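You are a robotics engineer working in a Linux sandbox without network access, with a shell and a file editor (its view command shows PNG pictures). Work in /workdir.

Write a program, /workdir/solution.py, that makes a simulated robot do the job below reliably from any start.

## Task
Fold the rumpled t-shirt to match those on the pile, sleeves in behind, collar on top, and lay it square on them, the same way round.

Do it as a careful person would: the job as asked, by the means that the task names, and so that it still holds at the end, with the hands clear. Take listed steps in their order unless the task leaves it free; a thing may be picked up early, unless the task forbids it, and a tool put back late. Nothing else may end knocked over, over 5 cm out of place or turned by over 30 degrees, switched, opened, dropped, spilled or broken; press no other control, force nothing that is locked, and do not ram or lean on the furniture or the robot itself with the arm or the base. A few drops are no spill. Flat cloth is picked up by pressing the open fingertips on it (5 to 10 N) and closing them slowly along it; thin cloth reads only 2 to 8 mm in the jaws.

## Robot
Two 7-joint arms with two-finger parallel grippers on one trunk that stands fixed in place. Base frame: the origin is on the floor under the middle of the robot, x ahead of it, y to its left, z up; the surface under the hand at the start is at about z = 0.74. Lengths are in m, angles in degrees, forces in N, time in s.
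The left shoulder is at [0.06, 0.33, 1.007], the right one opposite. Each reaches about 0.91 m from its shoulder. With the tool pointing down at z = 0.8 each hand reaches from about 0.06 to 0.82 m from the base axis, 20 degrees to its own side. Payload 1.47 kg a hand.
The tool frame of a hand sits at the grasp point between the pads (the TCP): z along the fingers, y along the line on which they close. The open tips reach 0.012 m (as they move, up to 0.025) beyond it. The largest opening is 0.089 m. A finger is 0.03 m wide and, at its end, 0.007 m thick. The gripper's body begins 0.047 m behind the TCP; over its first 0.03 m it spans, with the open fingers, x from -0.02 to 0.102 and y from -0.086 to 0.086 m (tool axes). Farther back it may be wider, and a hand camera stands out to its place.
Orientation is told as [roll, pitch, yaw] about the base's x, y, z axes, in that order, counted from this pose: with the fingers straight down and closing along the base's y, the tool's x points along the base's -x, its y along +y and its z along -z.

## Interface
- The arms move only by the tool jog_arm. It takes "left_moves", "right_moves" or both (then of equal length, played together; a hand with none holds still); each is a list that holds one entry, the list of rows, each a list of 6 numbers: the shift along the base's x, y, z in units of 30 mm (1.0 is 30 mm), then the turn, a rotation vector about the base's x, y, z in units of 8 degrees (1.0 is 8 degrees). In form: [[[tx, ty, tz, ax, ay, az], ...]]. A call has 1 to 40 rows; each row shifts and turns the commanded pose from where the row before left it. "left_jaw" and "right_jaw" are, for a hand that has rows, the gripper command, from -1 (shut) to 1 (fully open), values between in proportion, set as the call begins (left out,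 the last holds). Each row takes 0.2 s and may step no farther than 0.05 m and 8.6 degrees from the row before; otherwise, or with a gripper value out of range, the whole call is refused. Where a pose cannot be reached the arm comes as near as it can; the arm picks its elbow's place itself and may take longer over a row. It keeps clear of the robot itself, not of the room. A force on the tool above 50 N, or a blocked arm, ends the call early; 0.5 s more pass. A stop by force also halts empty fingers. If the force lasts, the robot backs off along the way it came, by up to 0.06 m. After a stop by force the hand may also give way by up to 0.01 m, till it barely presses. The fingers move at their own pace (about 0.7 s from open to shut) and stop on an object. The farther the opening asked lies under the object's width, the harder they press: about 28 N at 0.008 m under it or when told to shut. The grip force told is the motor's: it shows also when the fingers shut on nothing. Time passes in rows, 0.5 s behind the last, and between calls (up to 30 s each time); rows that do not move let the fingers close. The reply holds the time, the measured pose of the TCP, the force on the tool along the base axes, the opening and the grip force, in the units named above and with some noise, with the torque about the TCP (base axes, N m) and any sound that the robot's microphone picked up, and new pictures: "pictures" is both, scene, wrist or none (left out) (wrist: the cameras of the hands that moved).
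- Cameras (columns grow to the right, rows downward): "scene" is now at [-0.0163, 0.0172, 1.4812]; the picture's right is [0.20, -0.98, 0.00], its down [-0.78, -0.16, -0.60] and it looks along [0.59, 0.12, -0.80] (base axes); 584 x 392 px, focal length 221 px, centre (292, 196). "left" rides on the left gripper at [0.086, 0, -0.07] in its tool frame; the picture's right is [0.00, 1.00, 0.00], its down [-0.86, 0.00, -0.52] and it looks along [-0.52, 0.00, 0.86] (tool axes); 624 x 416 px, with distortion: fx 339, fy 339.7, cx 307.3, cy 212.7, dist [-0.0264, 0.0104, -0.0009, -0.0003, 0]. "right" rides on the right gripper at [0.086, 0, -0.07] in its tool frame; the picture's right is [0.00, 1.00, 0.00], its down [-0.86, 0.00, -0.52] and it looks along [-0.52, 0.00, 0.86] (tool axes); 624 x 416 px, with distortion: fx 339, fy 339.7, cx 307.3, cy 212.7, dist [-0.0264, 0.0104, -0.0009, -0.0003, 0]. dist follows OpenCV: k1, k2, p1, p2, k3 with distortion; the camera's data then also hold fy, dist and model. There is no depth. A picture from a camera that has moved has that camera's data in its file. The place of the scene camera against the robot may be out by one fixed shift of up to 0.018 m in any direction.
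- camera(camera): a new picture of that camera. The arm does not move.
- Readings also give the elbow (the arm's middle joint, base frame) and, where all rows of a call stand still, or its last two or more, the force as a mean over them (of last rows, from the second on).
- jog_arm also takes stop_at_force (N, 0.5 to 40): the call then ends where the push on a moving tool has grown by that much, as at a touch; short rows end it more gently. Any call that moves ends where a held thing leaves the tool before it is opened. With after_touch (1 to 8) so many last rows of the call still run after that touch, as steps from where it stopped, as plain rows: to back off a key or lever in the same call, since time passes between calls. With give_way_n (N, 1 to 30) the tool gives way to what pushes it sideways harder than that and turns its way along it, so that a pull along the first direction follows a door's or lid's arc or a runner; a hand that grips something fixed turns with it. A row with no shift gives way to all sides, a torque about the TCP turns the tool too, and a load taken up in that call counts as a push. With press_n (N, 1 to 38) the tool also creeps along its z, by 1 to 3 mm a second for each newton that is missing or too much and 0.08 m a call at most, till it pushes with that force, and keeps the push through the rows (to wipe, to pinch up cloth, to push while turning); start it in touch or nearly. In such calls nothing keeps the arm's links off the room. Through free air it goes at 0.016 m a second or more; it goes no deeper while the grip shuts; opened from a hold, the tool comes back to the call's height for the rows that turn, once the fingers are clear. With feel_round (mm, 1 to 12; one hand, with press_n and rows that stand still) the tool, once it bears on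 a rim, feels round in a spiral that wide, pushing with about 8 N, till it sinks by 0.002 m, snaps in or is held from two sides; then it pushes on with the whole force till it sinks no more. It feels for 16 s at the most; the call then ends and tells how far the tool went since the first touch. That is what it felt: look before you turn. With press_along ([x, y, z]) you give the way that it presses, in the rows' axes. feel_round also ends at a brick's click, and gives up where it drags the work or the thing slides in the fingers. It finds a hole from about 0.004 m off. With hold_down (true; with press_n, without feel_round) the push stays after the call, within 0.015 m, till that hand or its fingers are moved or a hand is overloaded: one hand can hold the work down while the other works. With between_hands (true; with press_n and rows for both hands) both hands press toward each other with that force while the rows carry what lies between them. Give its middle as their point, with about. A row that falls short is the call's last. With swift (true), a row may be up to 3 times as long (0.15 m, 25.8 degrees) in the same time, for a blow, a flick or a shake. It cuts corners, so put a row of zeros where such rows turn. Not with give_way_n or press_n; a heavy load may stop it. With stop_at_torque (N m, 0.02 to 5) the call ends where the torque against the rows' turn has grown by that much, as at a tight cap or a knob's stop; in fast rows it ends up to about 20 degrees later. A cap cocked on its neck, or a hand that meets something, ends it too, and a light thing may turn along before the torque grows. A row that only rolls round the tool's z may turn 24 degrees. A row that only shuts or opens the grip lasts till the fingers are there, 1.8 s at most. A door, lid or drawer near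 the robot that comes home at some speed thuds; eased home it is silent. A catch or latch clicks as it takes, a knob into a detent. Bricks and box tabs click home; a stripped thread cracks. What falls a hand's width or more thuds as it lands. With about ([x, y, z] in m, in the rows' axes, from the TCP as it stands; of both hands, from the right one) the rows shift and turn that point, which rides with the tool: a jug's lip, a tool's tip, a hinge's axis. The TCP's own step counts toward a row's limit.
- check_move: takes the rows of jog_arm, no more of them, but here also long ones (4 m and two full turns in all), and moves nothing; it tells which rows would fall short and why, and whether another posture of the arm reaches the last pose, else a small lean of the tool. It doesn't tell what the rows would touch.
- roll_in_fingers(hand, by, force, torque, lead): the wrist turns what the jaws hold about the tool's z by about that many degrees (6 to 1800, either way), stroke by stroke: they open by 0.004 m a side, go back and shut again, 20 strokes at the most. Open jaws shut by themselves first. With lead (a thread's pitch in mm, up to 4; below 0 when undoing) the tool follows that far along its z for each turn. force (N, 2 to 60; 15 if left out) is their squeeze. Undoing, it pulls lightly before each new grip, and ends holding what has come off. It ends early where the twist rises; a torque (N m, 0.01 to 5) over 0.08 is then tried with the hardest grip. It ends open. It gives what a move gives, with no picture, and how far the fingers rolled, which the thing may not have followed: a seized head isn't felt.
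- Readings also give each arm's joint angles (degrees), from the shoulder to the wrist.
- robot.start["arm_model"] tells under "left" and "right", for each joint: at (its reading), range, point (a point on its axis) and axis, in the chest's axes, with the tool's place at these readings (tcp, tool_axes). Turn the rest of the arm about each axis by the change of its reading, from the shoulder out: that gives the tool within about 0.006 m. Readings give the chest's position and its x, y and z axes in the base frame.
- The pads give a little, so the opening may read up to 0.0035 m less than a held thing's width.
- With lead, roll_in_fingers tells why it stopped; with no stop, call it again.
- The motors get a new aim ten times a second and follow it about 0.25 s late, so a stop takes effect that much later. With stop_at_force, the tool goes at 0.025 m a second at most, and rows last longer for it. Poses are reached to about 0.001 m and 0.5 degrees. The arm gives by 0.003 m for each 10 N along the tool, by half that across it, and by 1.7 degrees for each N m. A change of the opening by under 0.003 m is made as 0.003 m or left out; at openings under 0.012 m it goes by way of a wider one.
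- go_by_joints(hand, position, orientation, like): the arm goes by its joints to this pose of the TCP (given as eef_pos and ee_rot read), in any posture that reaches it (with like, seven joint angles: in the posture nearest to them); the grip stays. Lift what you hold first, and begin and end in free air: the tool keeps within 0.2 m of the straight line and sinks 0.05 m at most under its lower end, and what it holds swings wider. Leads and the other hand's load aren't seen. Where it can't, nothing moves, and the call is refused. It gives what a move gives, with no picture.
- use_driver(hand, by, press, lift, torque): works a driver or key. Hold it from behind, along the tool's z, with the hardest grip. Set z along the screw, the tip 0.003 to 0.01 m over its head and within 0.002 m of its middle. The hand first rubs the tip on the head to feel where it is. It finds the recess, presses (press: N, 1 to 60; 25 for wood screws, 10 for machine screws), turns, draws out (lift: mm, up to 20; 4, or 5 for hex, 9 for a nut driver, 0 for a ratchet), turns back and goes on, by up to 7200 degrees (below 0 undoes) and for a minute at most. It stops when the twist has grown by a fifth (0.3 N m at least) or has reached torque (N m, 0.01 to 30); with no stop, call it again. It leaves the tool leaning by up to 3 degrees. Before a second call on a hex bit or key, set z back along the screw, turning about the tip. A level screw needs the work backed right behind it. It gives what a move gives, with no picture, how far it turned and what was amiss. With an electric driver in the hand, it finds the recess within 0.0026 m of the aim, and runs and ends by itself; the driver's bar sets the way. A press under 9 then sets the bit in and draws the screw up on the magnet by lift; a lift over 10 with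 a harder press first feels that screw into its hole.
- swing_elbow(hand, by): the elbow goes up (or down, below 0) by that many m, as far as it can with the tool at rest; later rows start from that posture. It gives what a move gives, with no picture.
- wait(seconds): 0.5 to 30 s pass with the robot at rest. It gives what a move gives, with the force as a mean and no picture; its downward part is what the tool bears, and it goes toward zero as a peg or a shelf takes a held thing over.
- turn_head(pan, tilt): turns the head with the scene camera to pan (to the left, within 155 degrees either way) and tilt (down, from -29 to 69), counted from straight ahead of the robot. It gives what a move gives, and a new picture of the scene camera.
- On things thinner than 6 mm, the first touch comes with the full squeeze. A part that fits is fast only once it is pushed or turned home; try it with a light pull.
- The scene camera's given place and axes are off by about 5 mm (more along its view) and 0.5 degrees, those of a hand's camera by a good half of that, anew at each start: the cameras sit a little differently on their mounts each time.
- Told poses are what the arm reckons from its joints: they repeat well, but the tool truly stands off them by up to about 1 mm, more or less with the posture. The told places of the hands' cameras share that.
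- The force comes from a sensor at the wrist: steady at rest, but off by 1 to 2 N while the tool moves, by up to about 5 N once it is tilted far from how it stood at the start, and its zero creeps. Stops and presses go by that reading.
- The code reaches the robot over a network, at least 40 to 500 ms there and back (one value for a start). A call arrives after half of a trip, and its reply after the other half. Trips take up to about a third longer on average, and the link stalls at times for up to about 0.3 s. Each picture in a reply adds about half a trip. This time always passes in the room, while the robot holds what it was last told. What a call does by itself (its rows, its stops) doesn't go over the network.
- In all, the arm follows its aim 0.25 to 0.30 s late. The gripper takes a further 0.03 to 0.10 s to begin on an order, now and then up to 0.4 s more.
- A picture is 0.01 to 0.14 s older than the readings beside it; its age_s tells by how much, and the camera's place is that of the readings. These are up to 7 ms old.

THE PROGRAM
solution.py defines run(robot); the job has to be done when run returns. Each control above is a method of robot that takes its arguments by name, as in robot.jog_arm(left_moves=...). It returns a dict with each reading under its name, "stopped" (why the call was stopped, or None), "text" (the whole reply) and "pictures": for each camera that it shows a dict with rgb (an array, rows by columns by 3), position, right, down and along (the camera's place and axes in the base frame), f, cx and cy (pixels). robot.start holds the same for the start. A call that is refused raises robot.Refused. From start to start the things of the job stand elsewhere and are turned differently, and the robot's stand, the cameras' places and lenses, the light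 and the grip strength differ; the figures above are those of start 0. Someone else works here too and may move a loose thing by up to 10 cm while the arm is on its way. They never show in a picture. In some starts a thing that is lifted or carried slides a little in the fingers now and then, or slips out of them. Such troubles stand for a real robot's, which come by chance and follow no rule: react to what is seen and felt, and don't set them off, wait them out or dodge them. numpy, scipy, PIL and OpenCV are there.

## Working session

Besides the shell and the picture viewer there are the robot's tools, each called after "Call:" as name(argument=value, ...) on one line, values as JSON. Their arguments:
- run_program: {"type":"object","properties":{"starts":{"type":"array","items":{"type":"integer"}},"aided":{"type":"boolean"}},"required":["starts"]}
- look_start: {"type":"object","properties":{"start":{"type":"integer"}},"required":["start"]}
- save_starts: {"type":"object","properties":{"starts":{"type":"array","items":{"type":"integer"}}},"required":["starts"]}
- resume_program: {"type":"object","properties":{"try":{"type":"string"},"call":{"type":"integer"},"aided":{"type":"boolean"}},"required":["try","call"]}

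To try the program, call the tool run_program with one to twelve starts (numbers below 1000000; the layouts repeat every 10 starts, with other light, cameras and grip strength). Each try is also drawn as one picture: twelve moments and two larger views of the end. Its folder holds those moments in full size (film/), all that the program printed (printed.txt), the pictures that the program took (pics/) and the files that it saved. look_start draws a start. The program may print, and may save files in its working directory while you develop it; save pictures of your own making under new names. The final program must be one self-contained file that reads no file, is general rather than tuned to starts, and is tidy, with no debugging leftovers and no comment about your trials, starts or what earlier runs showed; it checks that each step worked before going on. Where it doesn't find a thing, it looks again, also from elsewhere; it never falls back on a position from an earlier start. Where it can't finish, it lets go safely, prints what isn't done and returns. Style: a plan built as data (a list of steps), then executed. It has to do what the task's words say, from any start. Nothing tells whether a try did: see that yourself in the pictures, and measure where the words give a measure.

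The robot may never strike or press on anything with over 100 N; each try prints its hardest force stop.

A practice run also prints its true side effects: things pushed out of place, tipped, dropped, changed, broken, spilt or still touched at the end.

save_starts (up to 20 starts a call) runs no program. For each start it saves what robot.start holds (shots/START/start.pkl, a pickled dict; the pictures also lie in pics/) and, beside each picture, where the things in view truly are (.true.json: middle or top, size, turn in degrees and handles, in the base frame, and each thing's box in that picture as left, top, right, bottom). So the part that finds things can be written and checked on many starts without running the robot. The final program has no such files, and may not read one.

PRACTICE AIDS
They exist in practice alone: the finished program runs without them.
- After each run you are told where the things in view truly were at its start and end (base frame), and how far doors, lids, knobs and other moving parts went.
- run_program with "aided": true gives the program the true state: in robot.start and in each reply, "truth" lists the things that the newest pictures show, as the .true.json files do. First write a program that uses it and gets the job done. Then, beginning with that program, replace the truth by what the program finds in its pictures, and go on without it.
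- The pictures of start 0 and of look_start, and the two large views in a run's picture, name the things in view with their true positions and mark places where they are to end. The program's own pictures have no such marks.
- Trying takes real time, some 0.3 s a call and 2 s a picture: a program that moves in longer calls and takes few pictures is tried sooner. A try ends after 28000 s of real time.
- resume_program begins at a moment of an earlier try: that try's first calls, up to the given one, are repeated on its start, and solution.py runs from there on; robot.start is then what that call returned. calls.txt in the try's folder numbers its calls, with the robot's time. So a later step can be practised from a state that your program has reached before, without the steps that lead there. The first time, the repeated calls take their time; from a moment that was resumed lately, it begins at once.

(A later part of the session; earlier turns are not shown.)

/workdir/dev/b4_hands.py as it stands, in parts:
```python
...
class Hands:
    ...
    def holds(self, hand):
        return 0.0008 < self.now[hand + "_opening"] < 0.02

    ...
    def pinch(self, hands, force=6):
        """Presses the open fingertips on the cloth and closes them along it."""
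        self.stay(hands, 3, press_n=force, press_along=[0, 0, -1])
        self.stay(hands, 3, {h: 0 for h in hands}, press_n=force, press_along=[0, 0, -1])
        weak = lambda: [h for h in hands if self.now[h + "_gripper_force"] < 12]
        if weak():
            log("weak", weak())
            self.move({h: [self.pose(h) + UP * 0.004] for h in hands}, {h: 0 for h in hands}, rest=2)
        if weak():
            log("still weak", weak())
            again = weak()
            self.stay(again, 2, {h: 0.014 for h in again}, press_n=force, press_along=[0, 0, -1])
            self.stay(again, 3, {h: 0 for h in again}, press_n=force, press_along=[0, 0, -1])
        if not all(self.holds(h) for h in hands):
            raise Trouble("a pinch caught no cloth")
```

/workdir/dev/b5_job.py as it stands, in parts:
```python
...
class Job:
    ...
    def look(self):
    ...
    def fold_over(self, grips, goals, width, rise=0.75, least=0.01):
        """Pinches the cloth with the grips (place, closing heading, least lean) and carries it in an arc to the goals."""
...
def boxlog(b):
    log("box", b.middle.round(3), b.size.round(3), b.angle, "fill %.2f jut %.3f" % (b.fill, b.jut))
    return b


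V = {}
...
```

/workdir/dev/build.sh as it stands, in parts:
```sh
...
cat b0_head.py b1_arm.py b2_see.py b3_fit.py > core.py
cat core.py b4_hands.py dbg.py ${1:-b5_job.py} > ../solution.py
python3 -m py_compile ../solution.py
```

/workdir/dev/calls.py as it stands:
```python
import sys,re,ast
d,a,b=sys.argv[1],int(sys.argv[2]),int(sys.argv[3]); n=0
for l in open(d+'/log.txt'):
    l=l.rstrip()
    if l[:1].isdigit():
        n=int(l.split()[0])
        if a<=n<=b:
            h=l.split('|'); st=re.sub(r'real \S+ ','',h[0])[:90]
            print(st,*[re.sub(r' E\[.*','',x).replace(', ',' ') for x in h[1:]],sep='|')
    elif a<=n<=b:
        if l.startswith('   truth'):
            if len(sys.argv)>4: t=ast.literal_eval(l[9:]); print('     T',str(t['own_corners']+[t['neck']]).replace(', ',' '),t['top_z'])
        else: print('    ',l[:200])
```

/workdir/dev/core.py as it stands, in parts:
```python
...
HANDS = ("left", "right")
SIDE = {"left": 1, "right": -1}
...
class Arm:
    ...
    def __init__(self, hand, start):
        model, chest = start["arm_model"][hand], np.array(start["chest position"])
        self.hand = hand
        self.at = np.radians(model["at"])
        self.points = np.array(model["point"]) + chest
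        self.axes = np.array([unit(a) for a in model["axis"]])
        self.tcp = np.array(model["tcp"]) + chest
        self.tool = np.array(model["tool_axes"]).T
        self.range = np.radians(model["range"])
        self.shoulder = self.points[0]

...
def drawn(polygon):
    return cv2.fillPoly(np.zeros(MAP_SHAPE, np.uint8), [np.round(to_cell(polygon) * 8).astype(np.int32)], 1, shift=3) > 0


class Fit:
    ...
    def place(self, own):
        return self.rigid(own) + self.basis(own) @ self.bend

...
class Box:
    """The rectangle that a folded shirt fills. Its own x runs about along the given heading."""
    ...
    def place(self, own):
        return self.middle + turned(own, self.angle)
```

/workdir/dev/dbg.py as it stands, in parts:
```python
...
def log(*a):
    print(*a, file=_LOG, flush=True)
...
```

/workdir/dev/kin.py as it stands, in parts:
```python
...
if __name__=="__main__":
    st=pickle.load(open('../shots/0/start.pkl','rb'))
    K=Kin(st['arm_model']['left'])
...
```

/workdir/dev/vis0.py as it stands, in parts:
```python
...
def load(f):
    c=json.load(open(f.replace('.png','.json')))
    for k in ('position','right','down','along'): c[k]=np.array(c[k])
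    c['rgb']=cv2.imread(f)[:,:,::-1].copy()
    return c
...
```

View /tmp/m.png

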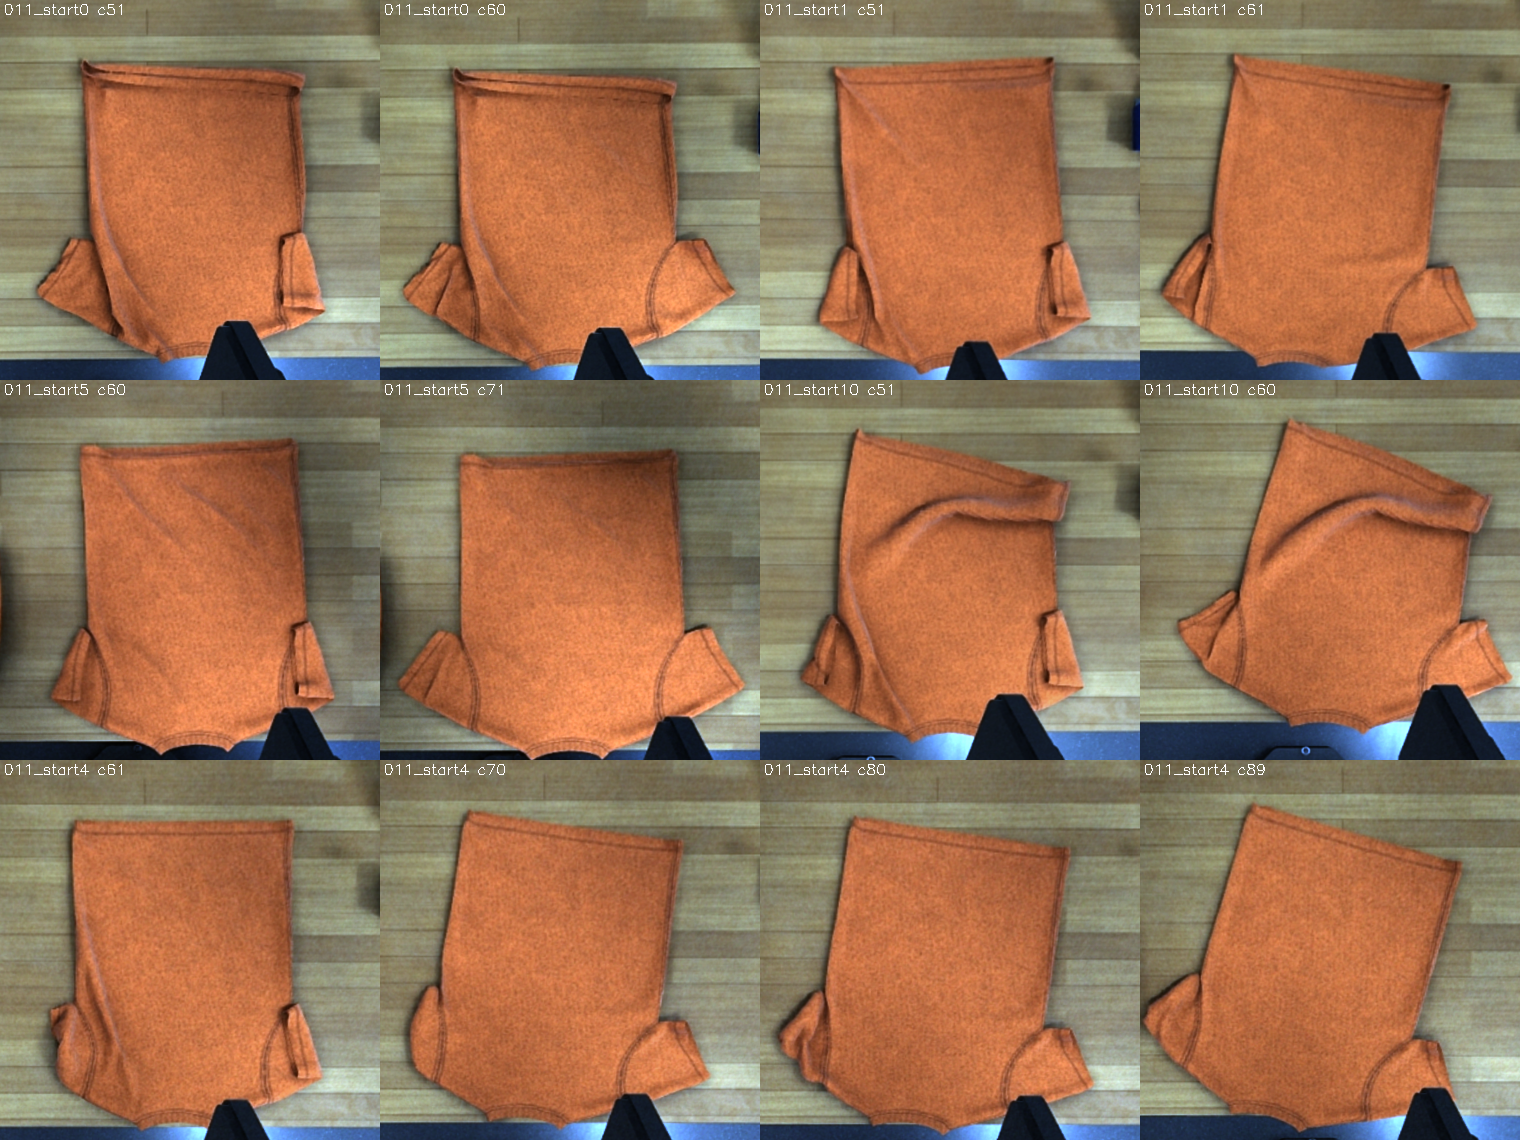

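```bash
cd /workdir/dev; python3 calls.py ../runs/011_start4 15 23 | cut -c1-230; python3 calls.py ../runs/011_start2 73 77 | cut -c1-260 | grep -v "File\|~~\|\^\^"; python3 calls.py ../runs/011_start11 54 58 | cut -c1-360 | grep -v "File\|~~\|\^\^"
```

```text
15 jog_arm t 30.4 stop None |l [0.6091 0.2483 0.7664] [-0.2 0.1 -76.7] F[-1.2 0.4 4.8] o0.0456 g1.4|r [0.664 0.0147 0.7666] [0.0 0.1 -76.7] F[-1.1 -0.8 5.5] o0.046 g1.2
16 jog_arm t 36.4 stop None |l [0.6093 0.2472 0.7678] [0.0 -0.5 -76.9] F[-1.6 -0.2 6.0] o0.0044 g3.4|r [0.664 0.0157 0.7681] [-0.1 0.0 -76.6] F[-2.0 -0.2 5.5] o0.0044 g23.4
     weak ['left']
17 jog_arm t 37.7 stop None |l [0.6083 0.248 0.7683] [-0.1 -0.4 -76.9] F[0.4 -0.5 1.4] o0.0044 g3.2|r [0.6636 0.0147 0.7688] [0.0 0.1 -76.7] F[0.0 0.7 2.0] o0.0044 g23.0
     still weak ['left']
18 jog_arm t 39.0 stop None |l [0.6086 0.2485 0.7682] [-0.6 -0.3 -76.9] F[-0.1 0.1 3.5] o0.0137 g0.1|r [0.6635 0.0146 0.7688] [0.0 0.1 -76.7] F[0.1 0.8 2.2] o0.0044 g22.7
19 jog_arm t 40.4 stop None |l [0.6081 0.2474 0.7678] [-0.5 0.1 -76.9] F[-1.6 -0.5 5.8] o0.0036 g23.1|r [0.6635 0.0146 0.7688] [0.0 0.0 -76.7] F[0.0 0.9 2.1] o0.0044 g23.0
20 jog_arm t 43.3 stop None |l [0.5014 0.1616 1.197] [0.1 -0.2 -89.8] F[0.0 -0.3 -0.2] o0.0032 g23.2|r [0.4991 -0.0809 1.1988] [0.2 0.2 -89.9] F[0.1 0.1 -0.4] o0.004 g22.9
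21 jog_arm t 49.3 stop stopped in row 4 (left hand): the force on the tool changed by as m|l [0.4999 0.2836 1.1975] [0.1 -0.3 -90.1] F[0.0 -2.0 0.1] o0.0032 g22.9|r [0.5004 -0.2025 1.1995] [-0.2 -0.1 -90.2] F[-0.1 2.7 -0.7] o0.004
     span 0.47410437150883555
22 jog_arm t 54.8 stop None |l [0.3886 0.2773 0.7869] [0.2 0.2 -90.2] F[0.3 -1.1 0.3] o0.0032 g23.2|r [0.3886 -0.1976 0.7854] [0.4 0.1 -90.1] F[0.0 1.3 -0.1] o0.004 g22.5
23 jog_arm t 57.2 stop None |l [0.3679 0.2771 0.8453] [-0.2 0.2 -89.9] F[0.2 0.1 -0.1] o0.0595 g0.0|r [0.3677 -0.1973 0.8447] [-0.1 -0.1 -90.0] F[-0.1 0.2 -0.3] o0.0595 g0.0
73 go_by_joints t 188.1 stop None |l [0.4404 0.2224 1.0097] [-0.2 -0.1 -93.2] F[-0.3 0.0 0.2] o0.0883 g0.2|r [0.34 -0.1319 1.3001] [0.1 42.0 -179.9] F[0.0 0.2 0.2] o0.0888 g0.0
74 go_by_joints t 191.2 stop None |l [0.4403 0.2222 1.01] [-0.1 -0.1 -93.3] F[-0.3 0.0 0.0] o0.0883 g0.0|r [0.4403 -0.122 1.0104] [0.0 0.2 -93.2] F[-0.3 0.3 0.1] o0.0888 g0.0
75 jog_arm t 192.9 stop None |l [0.3702 0.2221 0.8294] [0.1 0.0 -93.3] F[0.0 0.1 0.4] o0.0451 g0.1|r [0.3559 -0.0267 0.8291] [0.0 -0.4 -93.3] F[-0.3 0.2 0.3] o0.0448 g0.1
76 jog_arm t 195.0 stop None |l [0.3708 0.2224 0.7695] [0.1 -0.1 -93.3] F[-0.2 0.1 0.3] o0.0451 g0.1|r [0.3565 -0.0286 0.7691] [0.2 0.1 -93.3] F[0.0 0.4 -0.1] o0.0448 g0.2
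77 jog_arm t 197.6 stop stopped in row 9 (left hand): the force on the tool passed its lim|l [0.3844 0.3154 0.7724] [0.2 -3.3 -97.2] F[-1.4 -30.9 1.3] o0.0451 g0.0|r [0.3689 -0.1114 0.7861] [2.8 5.3 -90.1] F[0.6 30.4 -0.5] o0.0445 g0.1
     ERR Traceback (most recent call last):
         attempt(robot)
         J.sweep(fit)
         self.hands.reach(part(routes, 3, -1), speed=0.1)
         raise Trouble(f"a move ended early ({reply['stopped'] or 'out of reach'})")
     <run_path>.Trouble: a move ended early (stopped in row 9 (left hand): the force on the tool passed its limit at 69 N (the readings are from after the stop); the commanded pose is now the measured one)
     
54 jog_arm t 136.4 stop None |l [0.4987 0.1923 0.8294] [-0.2 0.0 -88.4] F[0.2 0.0 -0.2] o0.0452 g0.1|r [0.5061 -0.0573 0.8301] [0.2 0.1 -88.5] F[-0.1 0.2 0.2] o0.0445 g0.0
55 jog_arm t 137.6 stop None |l [0.4987 0.1918 0.7694] [-0.2 0.0 -88.4] F[0.1 0.5 0.1] o0.0452 g0.0|r [0.5065 -0.0583 0.7691] [-0.2 -0.1 -88.5] F[-0.1 -0.2 0.2] o0.0445 g0.0
56 jog_arm t 138.6 stop None |l [0.4987 0.1917 0.7672] [-0.2 0.0 -88.4] F[0.5 0.3 0.3] o0.0452 g0.0|r [0.5068 -0.0581 0.7674] [-0.1 -0.1 -88.5] F[-0.3 -0.2 0.5] o0.0445 g0.0
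57 jog_arm t 141.5 stop None |l [0.504 0.3029 0.8304] [0.1 -2.4 -89.2] F[0.6 -49.0 0.5] o0.0445 g0.0|r [0.5176 -0.1648 0.8341] [0.7 3.1 -87.9] F[-0.1 48.9 -0.5] o0.0439 g0.0
     ERR Traceback (most recent call last):
         attempt(robot)
         J.sweep(fit)
         self.hands.reach(part(routes, 3, -1), speed=0.1)
         raise Trouble(f"a move ended early ({reply['stopped'] or 'out of reach'})")
     <run_path>.Trouble: a move ended early (out of reach)
     
```

```bash
cd /workdir/dev; python3 calls.py ../runs/011_start10 43 51 t | cut -c1-210; python3 calls.py ../runs/011_start6 59 60 | cut -c1-200 | head -8;  python3 - <<'E'
import glob,re
for d in sorted(glob.glob('../runs/011_start*')):
    L=[l for l in open(d+'/log.txt') if not l.startswith('   ')]
    s=''
    for i,l in enumerate(L):
        if l.startswith('still weak'):
            f=lambda l:' '.join('%.1f/%.0f'%(float(o)*1000,float(g)) for o,g in re.findall(r' o([\d.]+) g(-?[\d.]+)',l))
            s+=' [%s -> %s]'%(f(L[i-1]),f(L[i+2]))
    print(d[-2:],s)
E
```

```text
43 jog_arm t 99.5 stop None |l [0.3628 -0.1087 0.7686] [-0.1 0.3 173.6] F[-0.1 2.2 5.7] o0.0028 g21.1|r [0.6613 -0.14 0.767] [-0.2 -0.3 173.6] F[-2.1 1.6 5.6] o0.0024 g21.0
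     T [[0.362 -0.109 0.754] [0.678 -0.142 0.746] [0.821 0.197 0.742] [0.306 0.24 0.715] [0.575 0.192 0.742]] 0.772
44 jog_arm t 102.0 stop None |l [0.4989 0.1502 1.236] [0.3 -0.3 90.1] F[-0.3 -0.3 -0.3] o0.0028 g20.7|r [0.5005 -0.1519 1.2359] [0.2 0.2 90.0] F[-0.2 1.0 -0.1] o0.0024 g21.2
     T [[0.499 0.15 1.222] [0.5 -0.168 1.215] [0.399 -0.152 0.833] [0.572 0.201 0.821] [0.498 -0.004 0.743]] 1.227
45 jog_arm t 103.7 stop stopped in row 1 (left hand): the force on the tool changed by as |l [0.4987 0.1662 1.2371] [0.2 -0.1 90.0] F[-0.3 -2.9 -0.2] o0.0028 g21.3|r [0.4995 -0.1678 1.236] [0.3 0.1 90.0] F[-0.4
     T [[0.499 0.168 1.223] [0.499 -0.184 1.215] [0.496 -0.195 0.82] [0.507 0.185 0.815] [0.481 0.001 0.748]] 1.228
     span 0.322002769449596
46 jog_arm t 108.8 stop None |l [0.7908 0.1618 0.7849] [-11.8 2.5 89.5] F[-0.4 -1.1 0.1] o0.0028 g20.6|r [0.7908 -0.1622 0.7864] [-11.8 -2.5 90.3] F[-0.6 1.4 -0.3] o0.0024 g20.9
     T [[0.794 0.163 0.772] [0.795 -0.177 0.766] [0.423 -0.178 0.754] [0.423 0.193 0.764] [0.347 -0.007 0.742]] 0.778
47 jog_arm t 110.4 stop None |l [0.8117 0.1616 0.8448] [-11.8 2.5 90.0] F[-0.2 0.0 -0.2] o0.06 g0.1|r [0.8111 -0.1602 0.8445] [-11.7 -2.8 90.3] F[-0.3 0.6 -0.3] o0.0596 g0.0
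     T [[0.823 0.152 0.742] [0.787 -0.176 0.815] [0.423 -0.178 0.754] [0.423 0.193 0.764] [0.347 -0.007 0.742]] 0.826
48 jog_arm t 112.7 stop None |l [0.6598 0.2021 1.0096] [0.2 0.3 90.0] F[-0.2 0.0 -0.1] o0.06 g0.0|r [0.6608 -0.1614 1.0099] [-0.1 0.0 89.8] F[-0.4 0.2 0.2] o0.0596 g0.1
     T [[0.825 0.13 0.745] [0.741 -0.194 0.751] [0.423 -0.178 0.754] [0.423 0.193 0.764] [0.347 -0.007 0.742]] 0.774
49 go_by_joints t 115.5 stop None |l [0.376 0.2121 1.3001] [-0.1 42.1 180.0] F[-0.2 0.2 -0.2] o0.06 g0.2|r [0.6608 -0.1612 1.0096] [-0.1 0.0 89.8] F[-0.2 0.3 0.1] o0.0596 g0.1
     T [[0.825 0.13 0.745] [0.741 -0.194 0.751] [0.423 -0.178 0.754] [0.423 0.193 0.764] [0.347 -0.007 0.742]] 0.774
50 go_by_joints t 117.7 stop None |l [0.376 0.2121 1.3001] [-0.1 42.0 179.9] F[-0.3 0.2 -0.4] o0.06 g0.0|r [0.3765 -0.1279 1.2992] [0.1 42.0 -179.8] F[-0.5 0.2 0.8] o0.0596 g0.1
     T [[0.825 0.13 0.745] [0.741 -0.194 0.751] [0.423 -0.178 0.754] [0.423 0.193 0.764] [0.347 -0.007 0.742]] 0.774
51 jog_arm t 119.7 stop None |l [0.376 0.212 1.3001] [-0.1 42.0 179.9] F[-0.2 0.1 -0.3] o0.0888 g0.1|r [0.3758 -0.1279 1.2999] [0.0 42.0 -179.9] F[-1.0 0.1 0.4] o0.0884 g0.0
     T [[0.825 0.13 0.745] [0.741 -0.194 0.751] [0.423 -0.178 0.754] [0.423 0.193 0.764] [0.347 -0.007 0.742]] 0.774
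     area 0.1557 print 0.0
     fit [ 0.79  -0.028] 176.3 miss 0.0051 warp 0.0218 overlap 0.871
     LAY sweep
     risk 0.0 {'left': (np.int64(0), [19.0, -15.0, 0.0, 125.0, 0.0, 70.0, 105.0]), 'right': (np.int64(0), [28.0, -9.0, -0.0, 120.0, 0.0, 69.0, -58.0])}
59 go_by_joints t 159.0 stop None |l [0.3781 0.3142 1.2996] [0.3 42.0 -179.5] F[0.1 0.0 0.2] o0.0601 g0.1|r [0.3786 -0.0259 1.2999] [0.0 42.0 -179.7] F[0.7 0.9 -0.7] o0.0604 g0.0
60 jog_arm t 160.3 stop None |l [0.3781 0.3142 1.2996] [0.3 42.0 -180.0] F[0.1 0.0 0.3] o0.0888 g0.0|r [0.3787 -0.0261 1.2998] [0.0 42.0 -179.9] F[0.7 0.9 -0.5] o0.0888 g0.0
     area 0.1732 print 0.0045
     fit [0.805 0.082] 179.6 miss 0.0051 warp 0.0134 overlap 0.914
     LAY 0
     RETRY a point of the shirt is out of reach
     ERR Traceback (most recent call last):
       File "solution.py", line 857, in run
t0  [2.4/28 3.6/9 -> 2.4/28 4.1/4] [4.1/9 3.6/8 -> 4.8/5 4.1/7]
t1 
10  [2.8/21 4.0/7 -> 2.8/21 4.4/3] [3.2/6 2.0/21 -> 5.2/2 2.0/21]
11 
t2 
t3  [5.3/3 4.6/28 -> 3.8/28 4.6/28] [4.6/28 3.8/8 -> 4.6/28 5.3/4]
t4  [4.4/3 4.4/23 -> 3.6/23 4.4/23] [3.6/23 4.0/6 -> 3.6/23 4.8/4] [4.4/7 4.0/23 -> 4.0/23 4.0/24]
t5  [4.0/24 4.0/7 -> 4.0/24 4.7/4] [4.0/6 2.5/24 -> 4.3/5 2.5/24] [4.0/10 4.0/6 -> 4.0/5 5.3/3] [3.1/5 4.0/24 -> 5.6/4 4.0/24]
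t6  [4.0/6 3.3/28 -> 3.3/28 3.3/27] [3.6/28 4.3/5 -> 3.6/28 4.3/6]
t7 
t8 
t9  [4.1/20 4.1/8 -> 4.1/20 4.8/2]
```

```bash
cd /workdir/dev; python3 zoom.py 380 4 0.3 0.745 011_start6:4,5 011_start3:4,5 011_start7:4,5 011_start2:4,5 011_start5:7,8 011_start0:7,8
```

```text
(no output)
```

View /tmp/m.png

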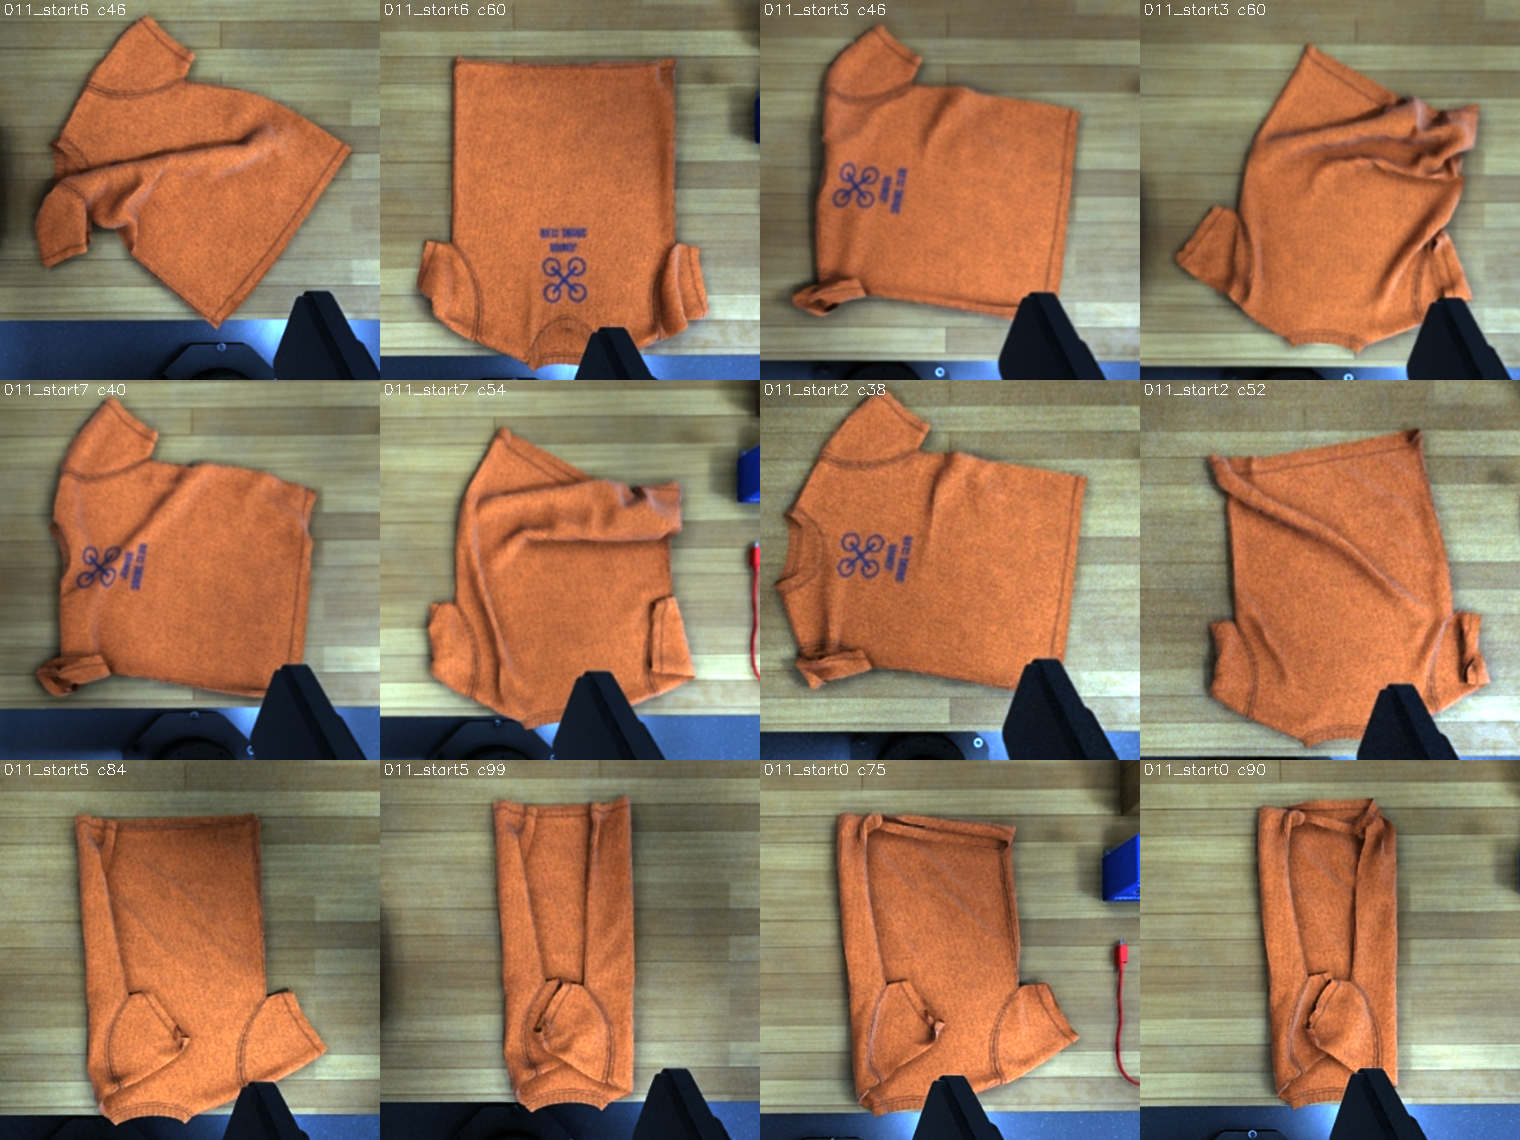

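```bash
cd /workdir/dev; cat > hooks.py <<'E'
import sys,re,ast,numpy as np
def parse(d):
    rows=[]; tag=''
    for l in open(d+'/log.txt',errors='replace'):
        if l[:1].isdigit():
            H=[]
            for x in l.split('|')[1:]:
                v=[ast.literal_eval(s) for s in re.findall(r'\[[^\]]*\]',x)]
                H.append(dict(p=np.array(v[0]),r=v[1],F=v[2],o=float(re.search(r' o([\d.]+)',x).group(1)),g=float(re.search(r' g(-?[\d.]+)',x).group(1))))
            rows.append(dict(n=int(l.split()[0]),t=float(l.split()[3]),H=H,T=None,tag=tag))
        elif l.startswith('   truth') and rows: rows[-1]['T']=ast.literal_eval(l[9:])
        elif l.startswith(('LAY','fold_side','collar','tow')): tag=l.split()[0]+(l.split()[1] if l.startswith('LAY') else '')
        elif l.startswith('area'): tag=''
    return rows
if __name__=='__main__':
  for d in sys.argv[2:]:
    R=parse(d); s=''
    for i in range(1,len(R)):
        a,b=R[i-1],R[i]
        if not b['T'] or not re.match(sys.argv[1],b['tag'] or 'open'): continue
        for k in (0,1):
            if 0.0008<a['H'][k]['o']<0.02 and b['H'][k]['o']>0.02:
                C=np.array(a['T']['own_corners']); j=np.argmin(np.linalg.norm(C-a['H'][k]['p'],axis=1)); z=b['T']['own_corners'][j][2]-0.74
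                s+=' %s%s %.1f d%s z%.0f%s |'%(b['tag'][:4],'lr'[k],a['H'][k]['o']*1000,str(((C[j]-a['H'][k]['p'])*1000).round().astype(int).tolist()).replace(' ',''),z*1000,' HOOK' if z>0.04 else '')
    print(d.split('/')[-1][:3],d.split('start')[-1],s)
E
python3 hooks.py 'LAY\d' ../runs/011_start* ; python3 hooks.py 'LAY\d' ../runs/010_start* | cut -c1-250; for t in fold_side open; do echo $t; python3 hooks.py $t ../runs/01[01]_start* ../runs/009_start* | grep -o "[a-z]* [0-9.]* d[^|]*|" > /tmp/h; wc -l < /tmp/h; grep HOOK /tmp/h; done
```

```text
011 0  LAY0l 2.0 d[5,-2,-23] z22 | LAY0r 2.4 d[-7,-3,-19] z6 |
011 1  LAY0l 2.0 d[6,8,-18] z10 | LAY0r 2.4 d[12,-6,-23] z14 |
011 10  LAY0l 2.8 d[3,1,-13] z2 | LAY0r 2.4 d[4,-15,-20] z75 HOOK |
011 11  LAY0l 2.3 d[6,4,-12] z2 | LAY0r 2.0 d[3,15,-25] z20 |
011 2  LAY0l 1.9 d[-1,17,-16] z79 HOOK | LAY0r 1.9 d[-1,-15,-26] z19 |
011 3  LAY0l 2.4 d[1,13,-15] z2 | LAY0r 2.8 d[-8,-17,-10] z90 HOOK |
011 4  LAY0l 3.6 d[4,0,-15] z5 | LAY0r 3.6 d[7,-15,-27] z15 |
011 5  LAY0l 4.3 d[2,4,-15] z2 | LAY0r 2.5 d[-1,-9,-22] z6 |
011 6  LAY0l 2.6 d[2,14,-21] z7 | LAY0r 2.0 d[5,-9,-19] z11 |
011 7  LAY0l 2.3 d[1,0,-15] z2 | LAY0r 2.3 d[-9,-16,-19] z87 HOOK |
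011 8  LAY0l 2.7 d[0,2,-14] z2 | LAY0r 2.7 d[1,-15,-18] z10 |
011 9 
010 0  LAY0l 2.7 d[4,-1,-16] z2 | LAY0r 2.7 d[4,-18,-25] z18 | LAY2l 2.4 d[6,23,-22] z2 | LAY2r 2.7 d[-6,-15,-12] z18 | LAY4l 2.0 d[-2,18,-24] z2 | LAY4r 2.7 d[-3,-15,-6] z4 |
010 1  LAY1l 3.6 d[8,11,-25] z10 | LAY1r 3.2 d[2,-12,-25] z21 | LAY3l 2.0 d[10,6,-30] z2 | LAY3r 2.4 d[0,-5,-23] z7 | LAY5l 2.4 d[1,4,-43] z1 | LAY5r 2.0 d[5,-4,-18] z8 |
010 11 
010 15  LAY5l 2.0 d[-6,17,-25] z18 | LAY5r 4.0 d[-1,-4,-26] z14 | LAY3l 1.6 d[-7,25,-11] z8 | LAY3r 2.4 d[-2,-15,-9] z10 | LAY1l 2.0 d[4,8,-31] z2 | LAY1r 2.0 d[0,-23,-13] z9 |
010 2  LAY2l 2.9 d[-1,7,-17] z80 HOOK | LAY2r 2.4 d[-1,-10,-26] z11 | LAY4l 1.9 d[8,17,-25] z2 | LAY4r 2.9 d[-3,-9,-12] z11 |
010 3  LAY3l 2.4 d[0,17,-15] z87 HOOK | LAY3r 2.4 d[-1,-17,-15] z15 | LAY5l 2.8 d[-2,23,-34] z2 | LAY5r 3.2 d[-3,-14,-6] z20 |
010 4  LAY4l 4.0 d[2,-1,-11] z2 | LAY4r 3.2 d[5,-15,-29] z16 | LAY0l 4.0 d[-3,14,-26] z2 | LAY0r 2.9 d[-4,-15,-16] z4 | LAY2l 2.9 d[2,21,-21] z43 HOOK | LAY2r 2.3 d[8,-20,-17] z94 HOOK | LAY4l 2.3 d[3,-13,-22] z16 | LAY4r 2.9 d[-6,0,-34] z13 |
010 5  LAY5l 2.8 d[1,8,-14] z5 | LAY5r 3.7 d[-2,-17,-27] z19 | LAY1l 2.8 d[1,19,-10] z6 | LAY1r 3.1 d[-2,-22,-5] z98 HOOK |
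010 6  LAY0l 3.6 d[3,13,-23] z13 | LAY0r 2.3 d[4,-10,-17] z16 | LAY4l 1.7 d[-14,17,-27] z19 | LAY4r 2.0 d[-17,0,-16] z18 | LAY2l 1.7 d[-16,17,-11] z32 | LAY2r 2.3 d[-12,-11,-17] z25 |
010 7  LAY1l 3.5 d[1,3,-12] z2 | LAY1r 2.3 d[-1,-5,-27] z12 | LAY5l 1.7 d[4,-7,-30] z2 | LAY5r 2.0 d[0,-10,-12] z7 | LAY3l 2.3 d[1,5,-38] z2 | LAY3r 1.7 d[2,-11,-16] z8 |
010 8  LAY2l 3.2 d[1,11,-10] z2 | LAY2r 3.2 d[2,-13,-25] z16 | LAY0l 2.5 d[1,23,-21] z2 | LAY0r 2.5 d[-3,-15,-3] z16 | LAY4l 1.5 d[6,12,-28] z2 | LAY4r 2.0 d[2,-20,-15] z8 |
010 9 
fold_side
58
foldl 4.0 d[-20,22,-17] z41 HOOK |
foldl 3.6 d[-22,25,-19] z41 HOOK |
foldl 3.1 d[-14,21,-1] z43 HOOK |
open
162
l 3.6 d[0,16,-25] z79 HOOK |
l 3.6 d[0,25,-15] z75 HOOK |
l 2.8 d[0,11,-15] z76 HOOK |
r 2.1 d[-10,-17,-10] z88 HOOK |
```

```bash
cd /workdir/dev; python3 calls.py ../runs/011_start5 99 115 t | grep -v "File\|~~\|\^\^\|go_by\|risk" | cut -c1-250 | awk 'NR<8 || (NR>9 && NR<16) || NR>25' | head -32; python3 zoom.py 380 4 0.19 0.755 011_start0:-2,-1 011_start10:-2,-1; grep -h "^box" ../runs/011_start{0,10}/log.txt
```

```text
99 jog_arm t 290.3 stop None |l [0.3398 0.0914 1.2999] [-0.1 42.0 179.9] F[-0.9 0.6 -0.3] o0.0887 g0.1|r [0.34 -0.2485 1.2996] [0.1 42.1 -179.8] F[-0.2 -0.1 0.1] o0.0887 g0.0
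     T [[0.765 0.026 0.751] [0.763 -0.075 0.756] [0.397 0.003 0.767] [0.411 -0.071 0.753] [0.299 -0.04 0.742]] 0.777
     area 0.0971 print 0.0
     fit [ 0.759 -0.028] -178.1 miss 0.0042 warp 0.0101 overlap 0.900
     jut [0.2019613 0.1036033]
     box [ 0.531 -0.036] [0.474 0.209] 2.350934669799358 fill 0.98 jut 0.012
     collar {'left': (array([0.30380966, 0.03572723]), np.float64(2.350934669799358), 0), 'right': (array([ 0.32120098, -0.11972551]), np.float64(2.350934669799358), 0)} {'left': array([0.72330877, 0.05575
102 jog_arm t 298.3 stop None |l [0.3036 0.0358 0.8243] [0.1 0.1 -87.6] F[0.2 -0.1 0.8] o0.04 g0.1|r [0.3206 -0.1189 0.8241] [0.2 0.4 92.2] F[-0.4 0.2 0.6] o0.04 g0.1
     T [[0.765 0.026 0.751] [0.763 -0.075 0.756] [0.397 0.003 0.767] [0.411 -0.071 0.753] [0.299 -0.04 0.742]] 0.777
103 jog_arm t 299.7 stop None |l [0.3037 0.0359 0.773] [-0.1 0.1 -87.6] F[-0.2 0.0 -0.1] o0.04 g0.0|r [0.3212 -0.12 0.7738] [-0.1 -0.2 92.7] F[-0.1 0.0 0.5] o0.04 g0.1
     T [[0.765 0.026 0.751] [0.763 -0.075 0.756] [0.397 0.003 0.767] [0.411 -0.071 0.753] [0.299 -0.039 0.742]] 0.768
104 jog_arm t 301.2 stop None |l [0.3045 0.0354 0.7678] [0.3 0.0 -87.5] F[-0.1 1.6 5.2] o0.04 g0.4|r [0.3217 -0.1193 0.7684] [-0.3 -0.2 92.6] F[-0.7 -0.7 3.6] o0.0403 g0.2
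     T [[0.765 0.026 0.751] [0.763 -0.075 0.756] [0.397 0.003 0.767] [0.411 -0.071 0.753] [0.299 -0.039 0.742]] 0.768
109 jog_arm t 311.6 stop None |l [0.3037 0.0354 0.7721] [-0.1 -0.2 -87.8] F[0.2 -0.2 0.3] o0.0552 g0.1|r [0.3218 -0.1193 0.7726] [0.0 -0.1 92.5] F[0.0 -0.3 0.4] o0.0549 g0.0
     T [[0.755 0.023 0.751] [0.755 -0.074 0.756] [0.39 0.004 0.766] [0.403 -0.071 0.754] [0.294 -0.042 0.742]] 0.767
110 jog_arm t 313.1 stop None |l [0.3038 0.0356 0.7665] [0.2 -0.2 -87.6] F[-0.2 1.2 4.5] o0.0555 g0.2|r [0.3219 -0.1192 0.7666] [-0.2 -0.2 92.4] F[-0.7 -0.7 2.7] o0.0549 g0.2
     T [[0.755 0.023 0.751] [0.755 -0.074 0.756] [0.39 0.004 0.767] [0.403 -0.071 0.754] [0.294 -0.042 0.742]] 0.767
111 jog_arm t 319.5 stop None |l [0.3049 0.0346 0.7696] [0.3 -0.5 -87.3] F[0.9 -0.7 6.0] o0.0037 g5.9|r [0.323 -0.1185 0.7688] [-0.3 -0.3 92.1] F[0.8 -0.1 6.0] o0.004 g24.5
     T [[0.748 0.027 0.751] [0.748 -0.071 0.756] [0.378 0.003 0.766] [0.391 -0.072 0.754] [0.295 -0.042 0.742]] 0.769
     weak ['left']
112 jog_arm t 321.0 stop None |l [0.3039 0.0355 0.7719] [0.1 -0.3 -87.4] F[0.3 -0.9 2.4] o0.0031 g4.8|r [0.3213 -0.1191 0.7704] [0.0 -0.2 92.2] F[0.9 0.6 1.9] o0.004 g23.7
     T [[0.747 0.026 0.751] [0.747 -0.071 0.756] [0.377 0.003 0.766] [0.39 -0.072 0.754] [0.295 -0.042 0.745]] 0.769
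     still weak ['left']
113 jog_arm t 322.5 stop None |l [0.3037 0.0358 0.7697] [0.1 -0.3 -87.4] F[-1.0 0.4 2.9] o0.0133 g0.1|r [0.3212 -0.1192 0.7704] [0.0 -0.2 92.2] F[1.2 0.2 1.7] o0.004 g23.8
     T [[0.747 0.026 0.751] [0.747 -0.071 0.756] [0.378 0.003 0.766] [0.39 -0.072 0.754] [0.294 -0.045 0.742]] 0.769
114 jog_arm t 328.9 stop None |l [0.3044 0.0353 0.7694] [0.2 -0.3 -87.3] F[-0.2 1.6 5.4] o0.0056 g4.0|r [0.3212 -0.1192 0.7704] [0.0 -0.2 92.2] F[1.2 0.2 1.7] o0.004 g23.7
     T [[0.747 0.026 0.751] [0.747 -0.071 0.756] [0.378 0.003 0.766] [0.39 -0.072 0.754] [0.294 -0.045 0.742]] 0.769
115 jog_arm t 330.4 stop stopped in row 4 (left hand): the held thing left the tool; the c|l [0.3723 0.0403 0.8252] [-0.1 -0.1 -88.0] F[0.2 -0.3 0.2] o0.0 g19.3|r [0.387 -0.1196 0.8235] [0.1 -0.1 92.2] F[-0.4 0.0 -0.4] o0.0037 g24.4
     T [[0.747 0.027 0.751] [0.747 -0.071 0.756] [0.391 0.004 0.77] [0.397 -0.072 0.754] [0.345 -0.073 0.774]] 0.82
     ERR Traceback (most recent call last):
         step(*args, *V["pinch"])
         self.fold_over(grips, goals, width + 0.01, V["rise"])
box [ 0.591 -0.018] [0.474 0.21 ] 3.1530995082791833 fill 0.96 jut 0.016
box [ 0.713 -0.013] [0.234 0.22 ] 2.1530995082791833 fill 0.97 jut 0.005
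box [0.56  0.021] [0.448 0.224] -7.906629956471903 fill 0.95 jut 0.019
box [0.663 0.004] [0.243 0.235] -9.906629956471903 fill 0.95 jut 0.014
```

View /tmp/m.png

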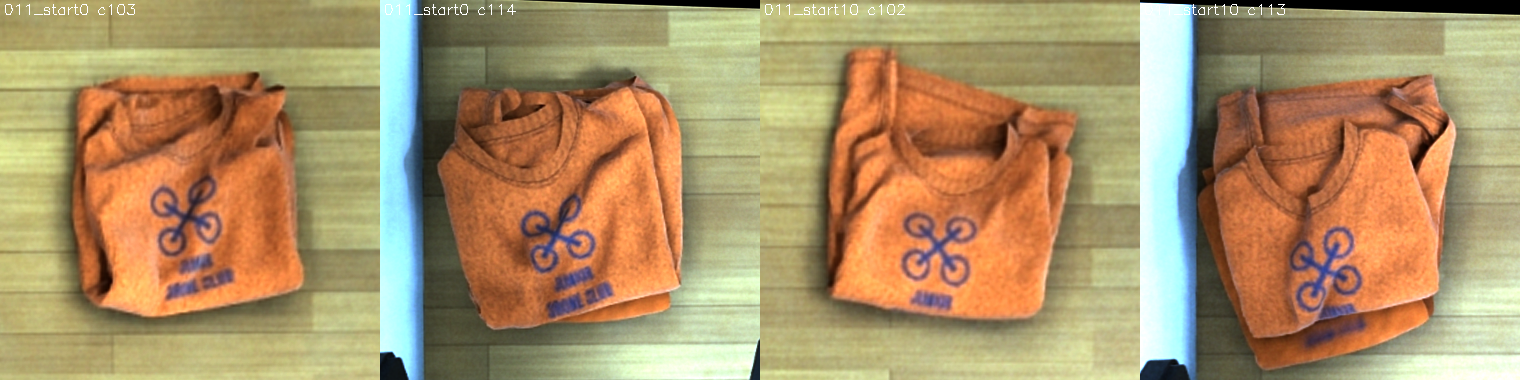

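```bash
cd /workdir/dev; python3 - <<'E'
import pickle
s=pickle.load(open('../shots/0/start.pkl','rb'))
open('resume.py','w').write('''

# ---- resume harness
ARM0 = %r
LAY = {0:(0.35,0.69,(0.555,0.507),-0.33),4:(0.35,0.69,(0.555,0.507),-0.33),1:(0.40,0.79,(0.604,0.607),-0.23),2:(0.25,0.69,(0.454,0.507),-0.33),3:(0.25,0.59,(0.454,0.407),-0.43),5:(0.30,0.54,(0.504,0.357),-0.48),6:(0.35,0.79,(0.555,0.607),-0.23),7:(0.30,0.79,(0.504,0.607),-0.23),8:(0.30,0.79,(0.504,0.607),-0.23),9:(0.20,0.54,(0.404,0.357),-0.48)}
def resumed(robot, L):
    class P:
        start = {**ARM0, **robot.start}
        def __getattr__(s, k): return getattr(robot, k)
    J = Job(P()); f, w, p, r = LAY[L]
    rect = np.array([[-.114, -.104], [.114, -.104], [.114, .104], [-.114, .104]])
    class B: front = f; wall = w; left = p[1] - 0.11; right = r; pile_at = np.array(p); middle = (left + r) / 2; pile_mask = drawn(rect * 1.25 + p + [0.01, 0.03])
    J.bench = b = B; J.hands.wall, J.near, J.middle = w, max(f + 0.02, 0.33), b.middle
    J.edge = max(f + 0.005, 0.3); J.centre = float(np.clip(0, b.right + 0.3, b.left - 0.3))
    J.pile = Box(drawn(rect + p + [0, 0.003]), 0)
    return J
def run(robot):
    try:
        log("variant", V)
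        experiment(robot)
    except Exception:
        import traceback
        log("ERR", traceback.format_exc())
''' % {k:s[k] for k in ('arm_model','chest position')})
s=open('b4_hands.py').read()
a=s.index('        weak = lambda'); b=s.index('        if not all(self.holds(h) for h in hands)')
s=s[:a]+s[b:]
s=s.replace('0.0008 < self.now','0.0002 < self.now')
open('b4_hands.py','w').write(s)
E
cat > exp.sh <<'E'
#!/bin/bash
# exp.sh FILE "dict(...)"
cd /workdir/dev
cat b0_head.py b1_arm.py b2_see.py b3_fit.py > core.py
cat core.py b4_hands.py dbg.py b5_job.py resume.py $1 > ../solution.py
echo "V.update($2)" >> ../solution.py
python3 -m py_compile ../solution.py
E
chmod +x exp.sh
cat > x_collar.py <<'E'

def fold_collar(self, box):
    own, grips, goals = box.own(box.edge), {}, {}
    neck, hem = np.percentile(own[:, 0], [0.5, 94])
    sides = lambda a, b: np.percentile(own[(own[:, 0] > a) & (own[:, 0] < b), 1], [20, 80])
    top, bottom = sides(neck + 0.04, neck + 0.09), sides(hem - 0.1, hem - 0.03)
    for h in HANDS:
        y = SIDE[h] * (np.ptp(top) / 2 - V["side"])
        grips[h] = box.place([neck + V["deep"], top.mean() + y]), box.angle + SIDE[h] * V["slant"], 0
        goals[h] = box.place([hem - V["short"] - V["deep"], bottom.mean() + y + SIDE[h] * V["wide"] + V["shift"]])
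    log("collar", grips, goals, top, bottom, neck, hem)
    self.fold_over(grips, goals, V["width"], V["rise"])

def experiment(robot):
    J = resumed(robot, V["L"])
    J.look()
    box = boxlog(Box(J.mask, 0))
    fold_collar(J, box)
    J.look()
    boxlog(Box(J.mask, 0))
V.update(L=5, side=0.018, deep=0.03, slant=0, short=0.025, wide=0.004, shift=0, width=0.042, rise=0.45)
E
./exp.sh x_collar.py ""; sed -n '97,101p' ../runs/011_start5/calls.txt | cut -c1-150
```

```text
97 284.5 s go_by_joints
98 288.0 s go_by_joints
99 290.3 s jog_arm
100 293.8 s go_by_joints
101 296.6 s go_by_joints
```

Call:
resume_program(try="011_start5", call=99, aided=true)

```text
start 5: the program ran to its end; ended at 312 s after 9 calls; force stops 0; side effects: club tee is still touched; picture: runs/012_start5/film.png
truly, at the start (base frame, m): rumpled orange t-shirt middle [0.476, -0.044, 0.766], its own corners (two of the hem, then the upper outer ends) [[0.417, -0.043, 0.746], [0.459, -0.011, 0.742], [0.472, -0.079, 0.741], [0.534, 0.09, 0.747]], the middle of its top edge [0.528, -0.025, 0.742], 20% lying open; folded orange t-shirt middle [0.504, 0.357, 0.771], turned -89.0 degrees
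truly, at the end (base frame, m): rumpled orange t-shirt middle [0.511, -0.04, 0.747], its own corners (two of the hem, then the upper outer ends) [[0.76, 0.023, 0.751], [0.759, -0.075, 0.756], [0.391, 0.003, 0.766], [0.402, -0.072, 0.754]], the middle of its top edge [0.296, -0.045, 0.742], 54% lying open; folded orange t-shirt middle [0.504, 0.357, 0.771], turned -89.0 degrees; folded orange t-shirt middle [0.513, 0.362, 0.75], turned -91.0 degrees; red plug middle [0.548, -0.5, 0.746], turned -90.0 degrees
```

```bash
ls /workdir/runs | tail -3
```

```text
011_start8
011_start9
012_start5
```

```bash
cd /workdir/dev; python3 calls.py ../runs/012_start5 1 12 t | grep -v "File\|~~\|\^\^\|go_by\|risk" | cut -c1-330 | tail -16; ls ../runs/012_start5/film; python3 zoom.py 600 2 0.26 0.75 012_start5:0,0r
```

```text
     T [[0.765 0.026 0.751] [0.763 -0.075 0.756] [0.397 0.003 0.767] [0.411 -0.071 0.753] [0.299 -0.04 0.742]] 0.777
7 jog_arm t 304.1 stop None |l [0.3115 0.0361 0.7736] [0.0 0.1 -88.3] F[0.0 -0.1 0.2] o0.0418 g0.1|r [0.3171 -0.1209 0.7737] [0.0 -0.1 92.2] F[-0.4 -0.4 0.4] o0.0425 g0.1
     T [[0.765 0.026 0.751] [0.763 -0.075 0.756] [0.397 0.003 0.767] [0.411 -0.071 0.753] [0.299 -0.04 0.742]] 0.768
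8 jog_arm t 305.7 stop None |l [0.312 0.0362 0.7683] [0.2 0.1 -88.3] F[-0.5 0.9 4.8] o0.0418 g0.3|r [0.318 -0.12 0.7681] [-0.3 -0.2 92.2] F[-0.3 0.5 4.1] o0.0425 g0.6
     T [[0.765 0.026 0.751] [0.763 -0.075 0.756] [0.397 0.003 0.767] [0.411 -0.071 0.753] [0.299 -0.04 0.742]] 0.768
9 jog_arm t 312.0 stop None |l [0.3131 0.0352 0.7683] [0.1 -0.3 -87.9] F[-0.2 0.4 5.8] o0.0 g11.7|r [0.3193 -0.1188 0.7693] [-0.3 -0.1 92.2] F[0.9 -0.9 6.0] o0.0031 g24.1
     T [[0.76 0.023 0.751] [0.759 -0.075 0.756] [0.391 0.003 0.766] [0.402 -0.072 0.754] [0.296 -0.045 0.742]] 0.768
     ERR Traceback (most recent call last):
         experiment(robot)
         fold_collar(J, box)
         self.fold_over(grips, goals, V["width"], V["rise"])
         routes = self.take(routes, width)
         self.hands.pinch(list(routes))
         raise Trouble("a pinch caught no cloth")
     <run_path>.Trouble: a pinch caught no cloth
     
00_0s.png
01_18s.png
02_34s.png
03_55s.png
04_73s.png
05_102s.png
06_128s.png
07_159s.png
08_191s.png
09_229s.png
10_274s.png
11_312s.png
```

View /tmp/m.png

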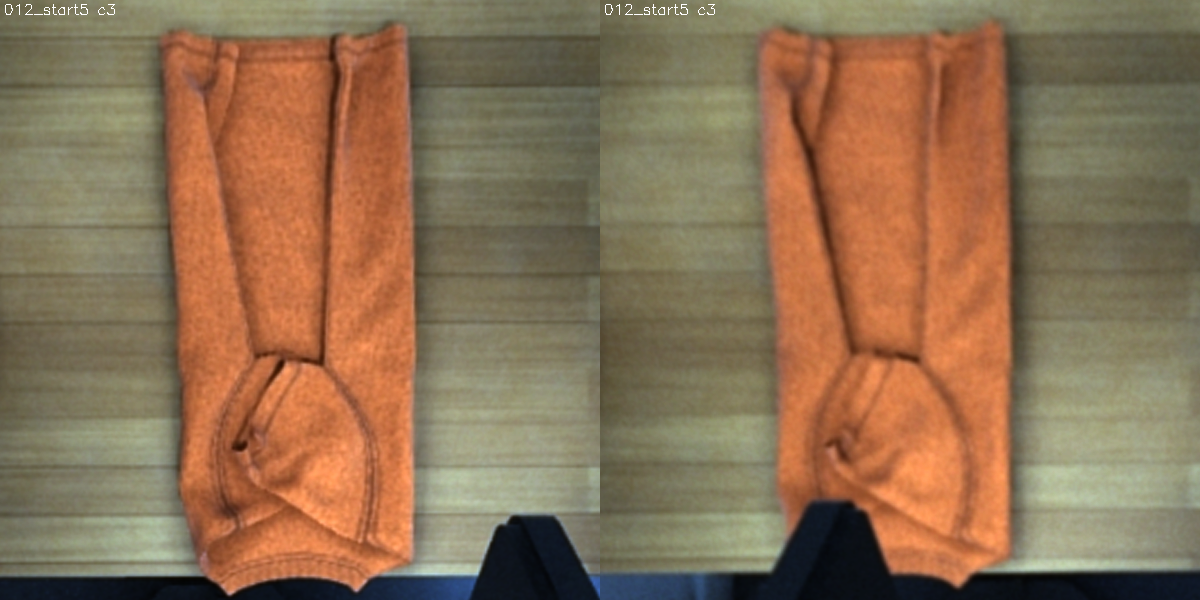

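```bash
cd /workdir/dev; ./exp.sh x_collar.py "deep=0.045,width=0.04"
```

```text
(no output)
```

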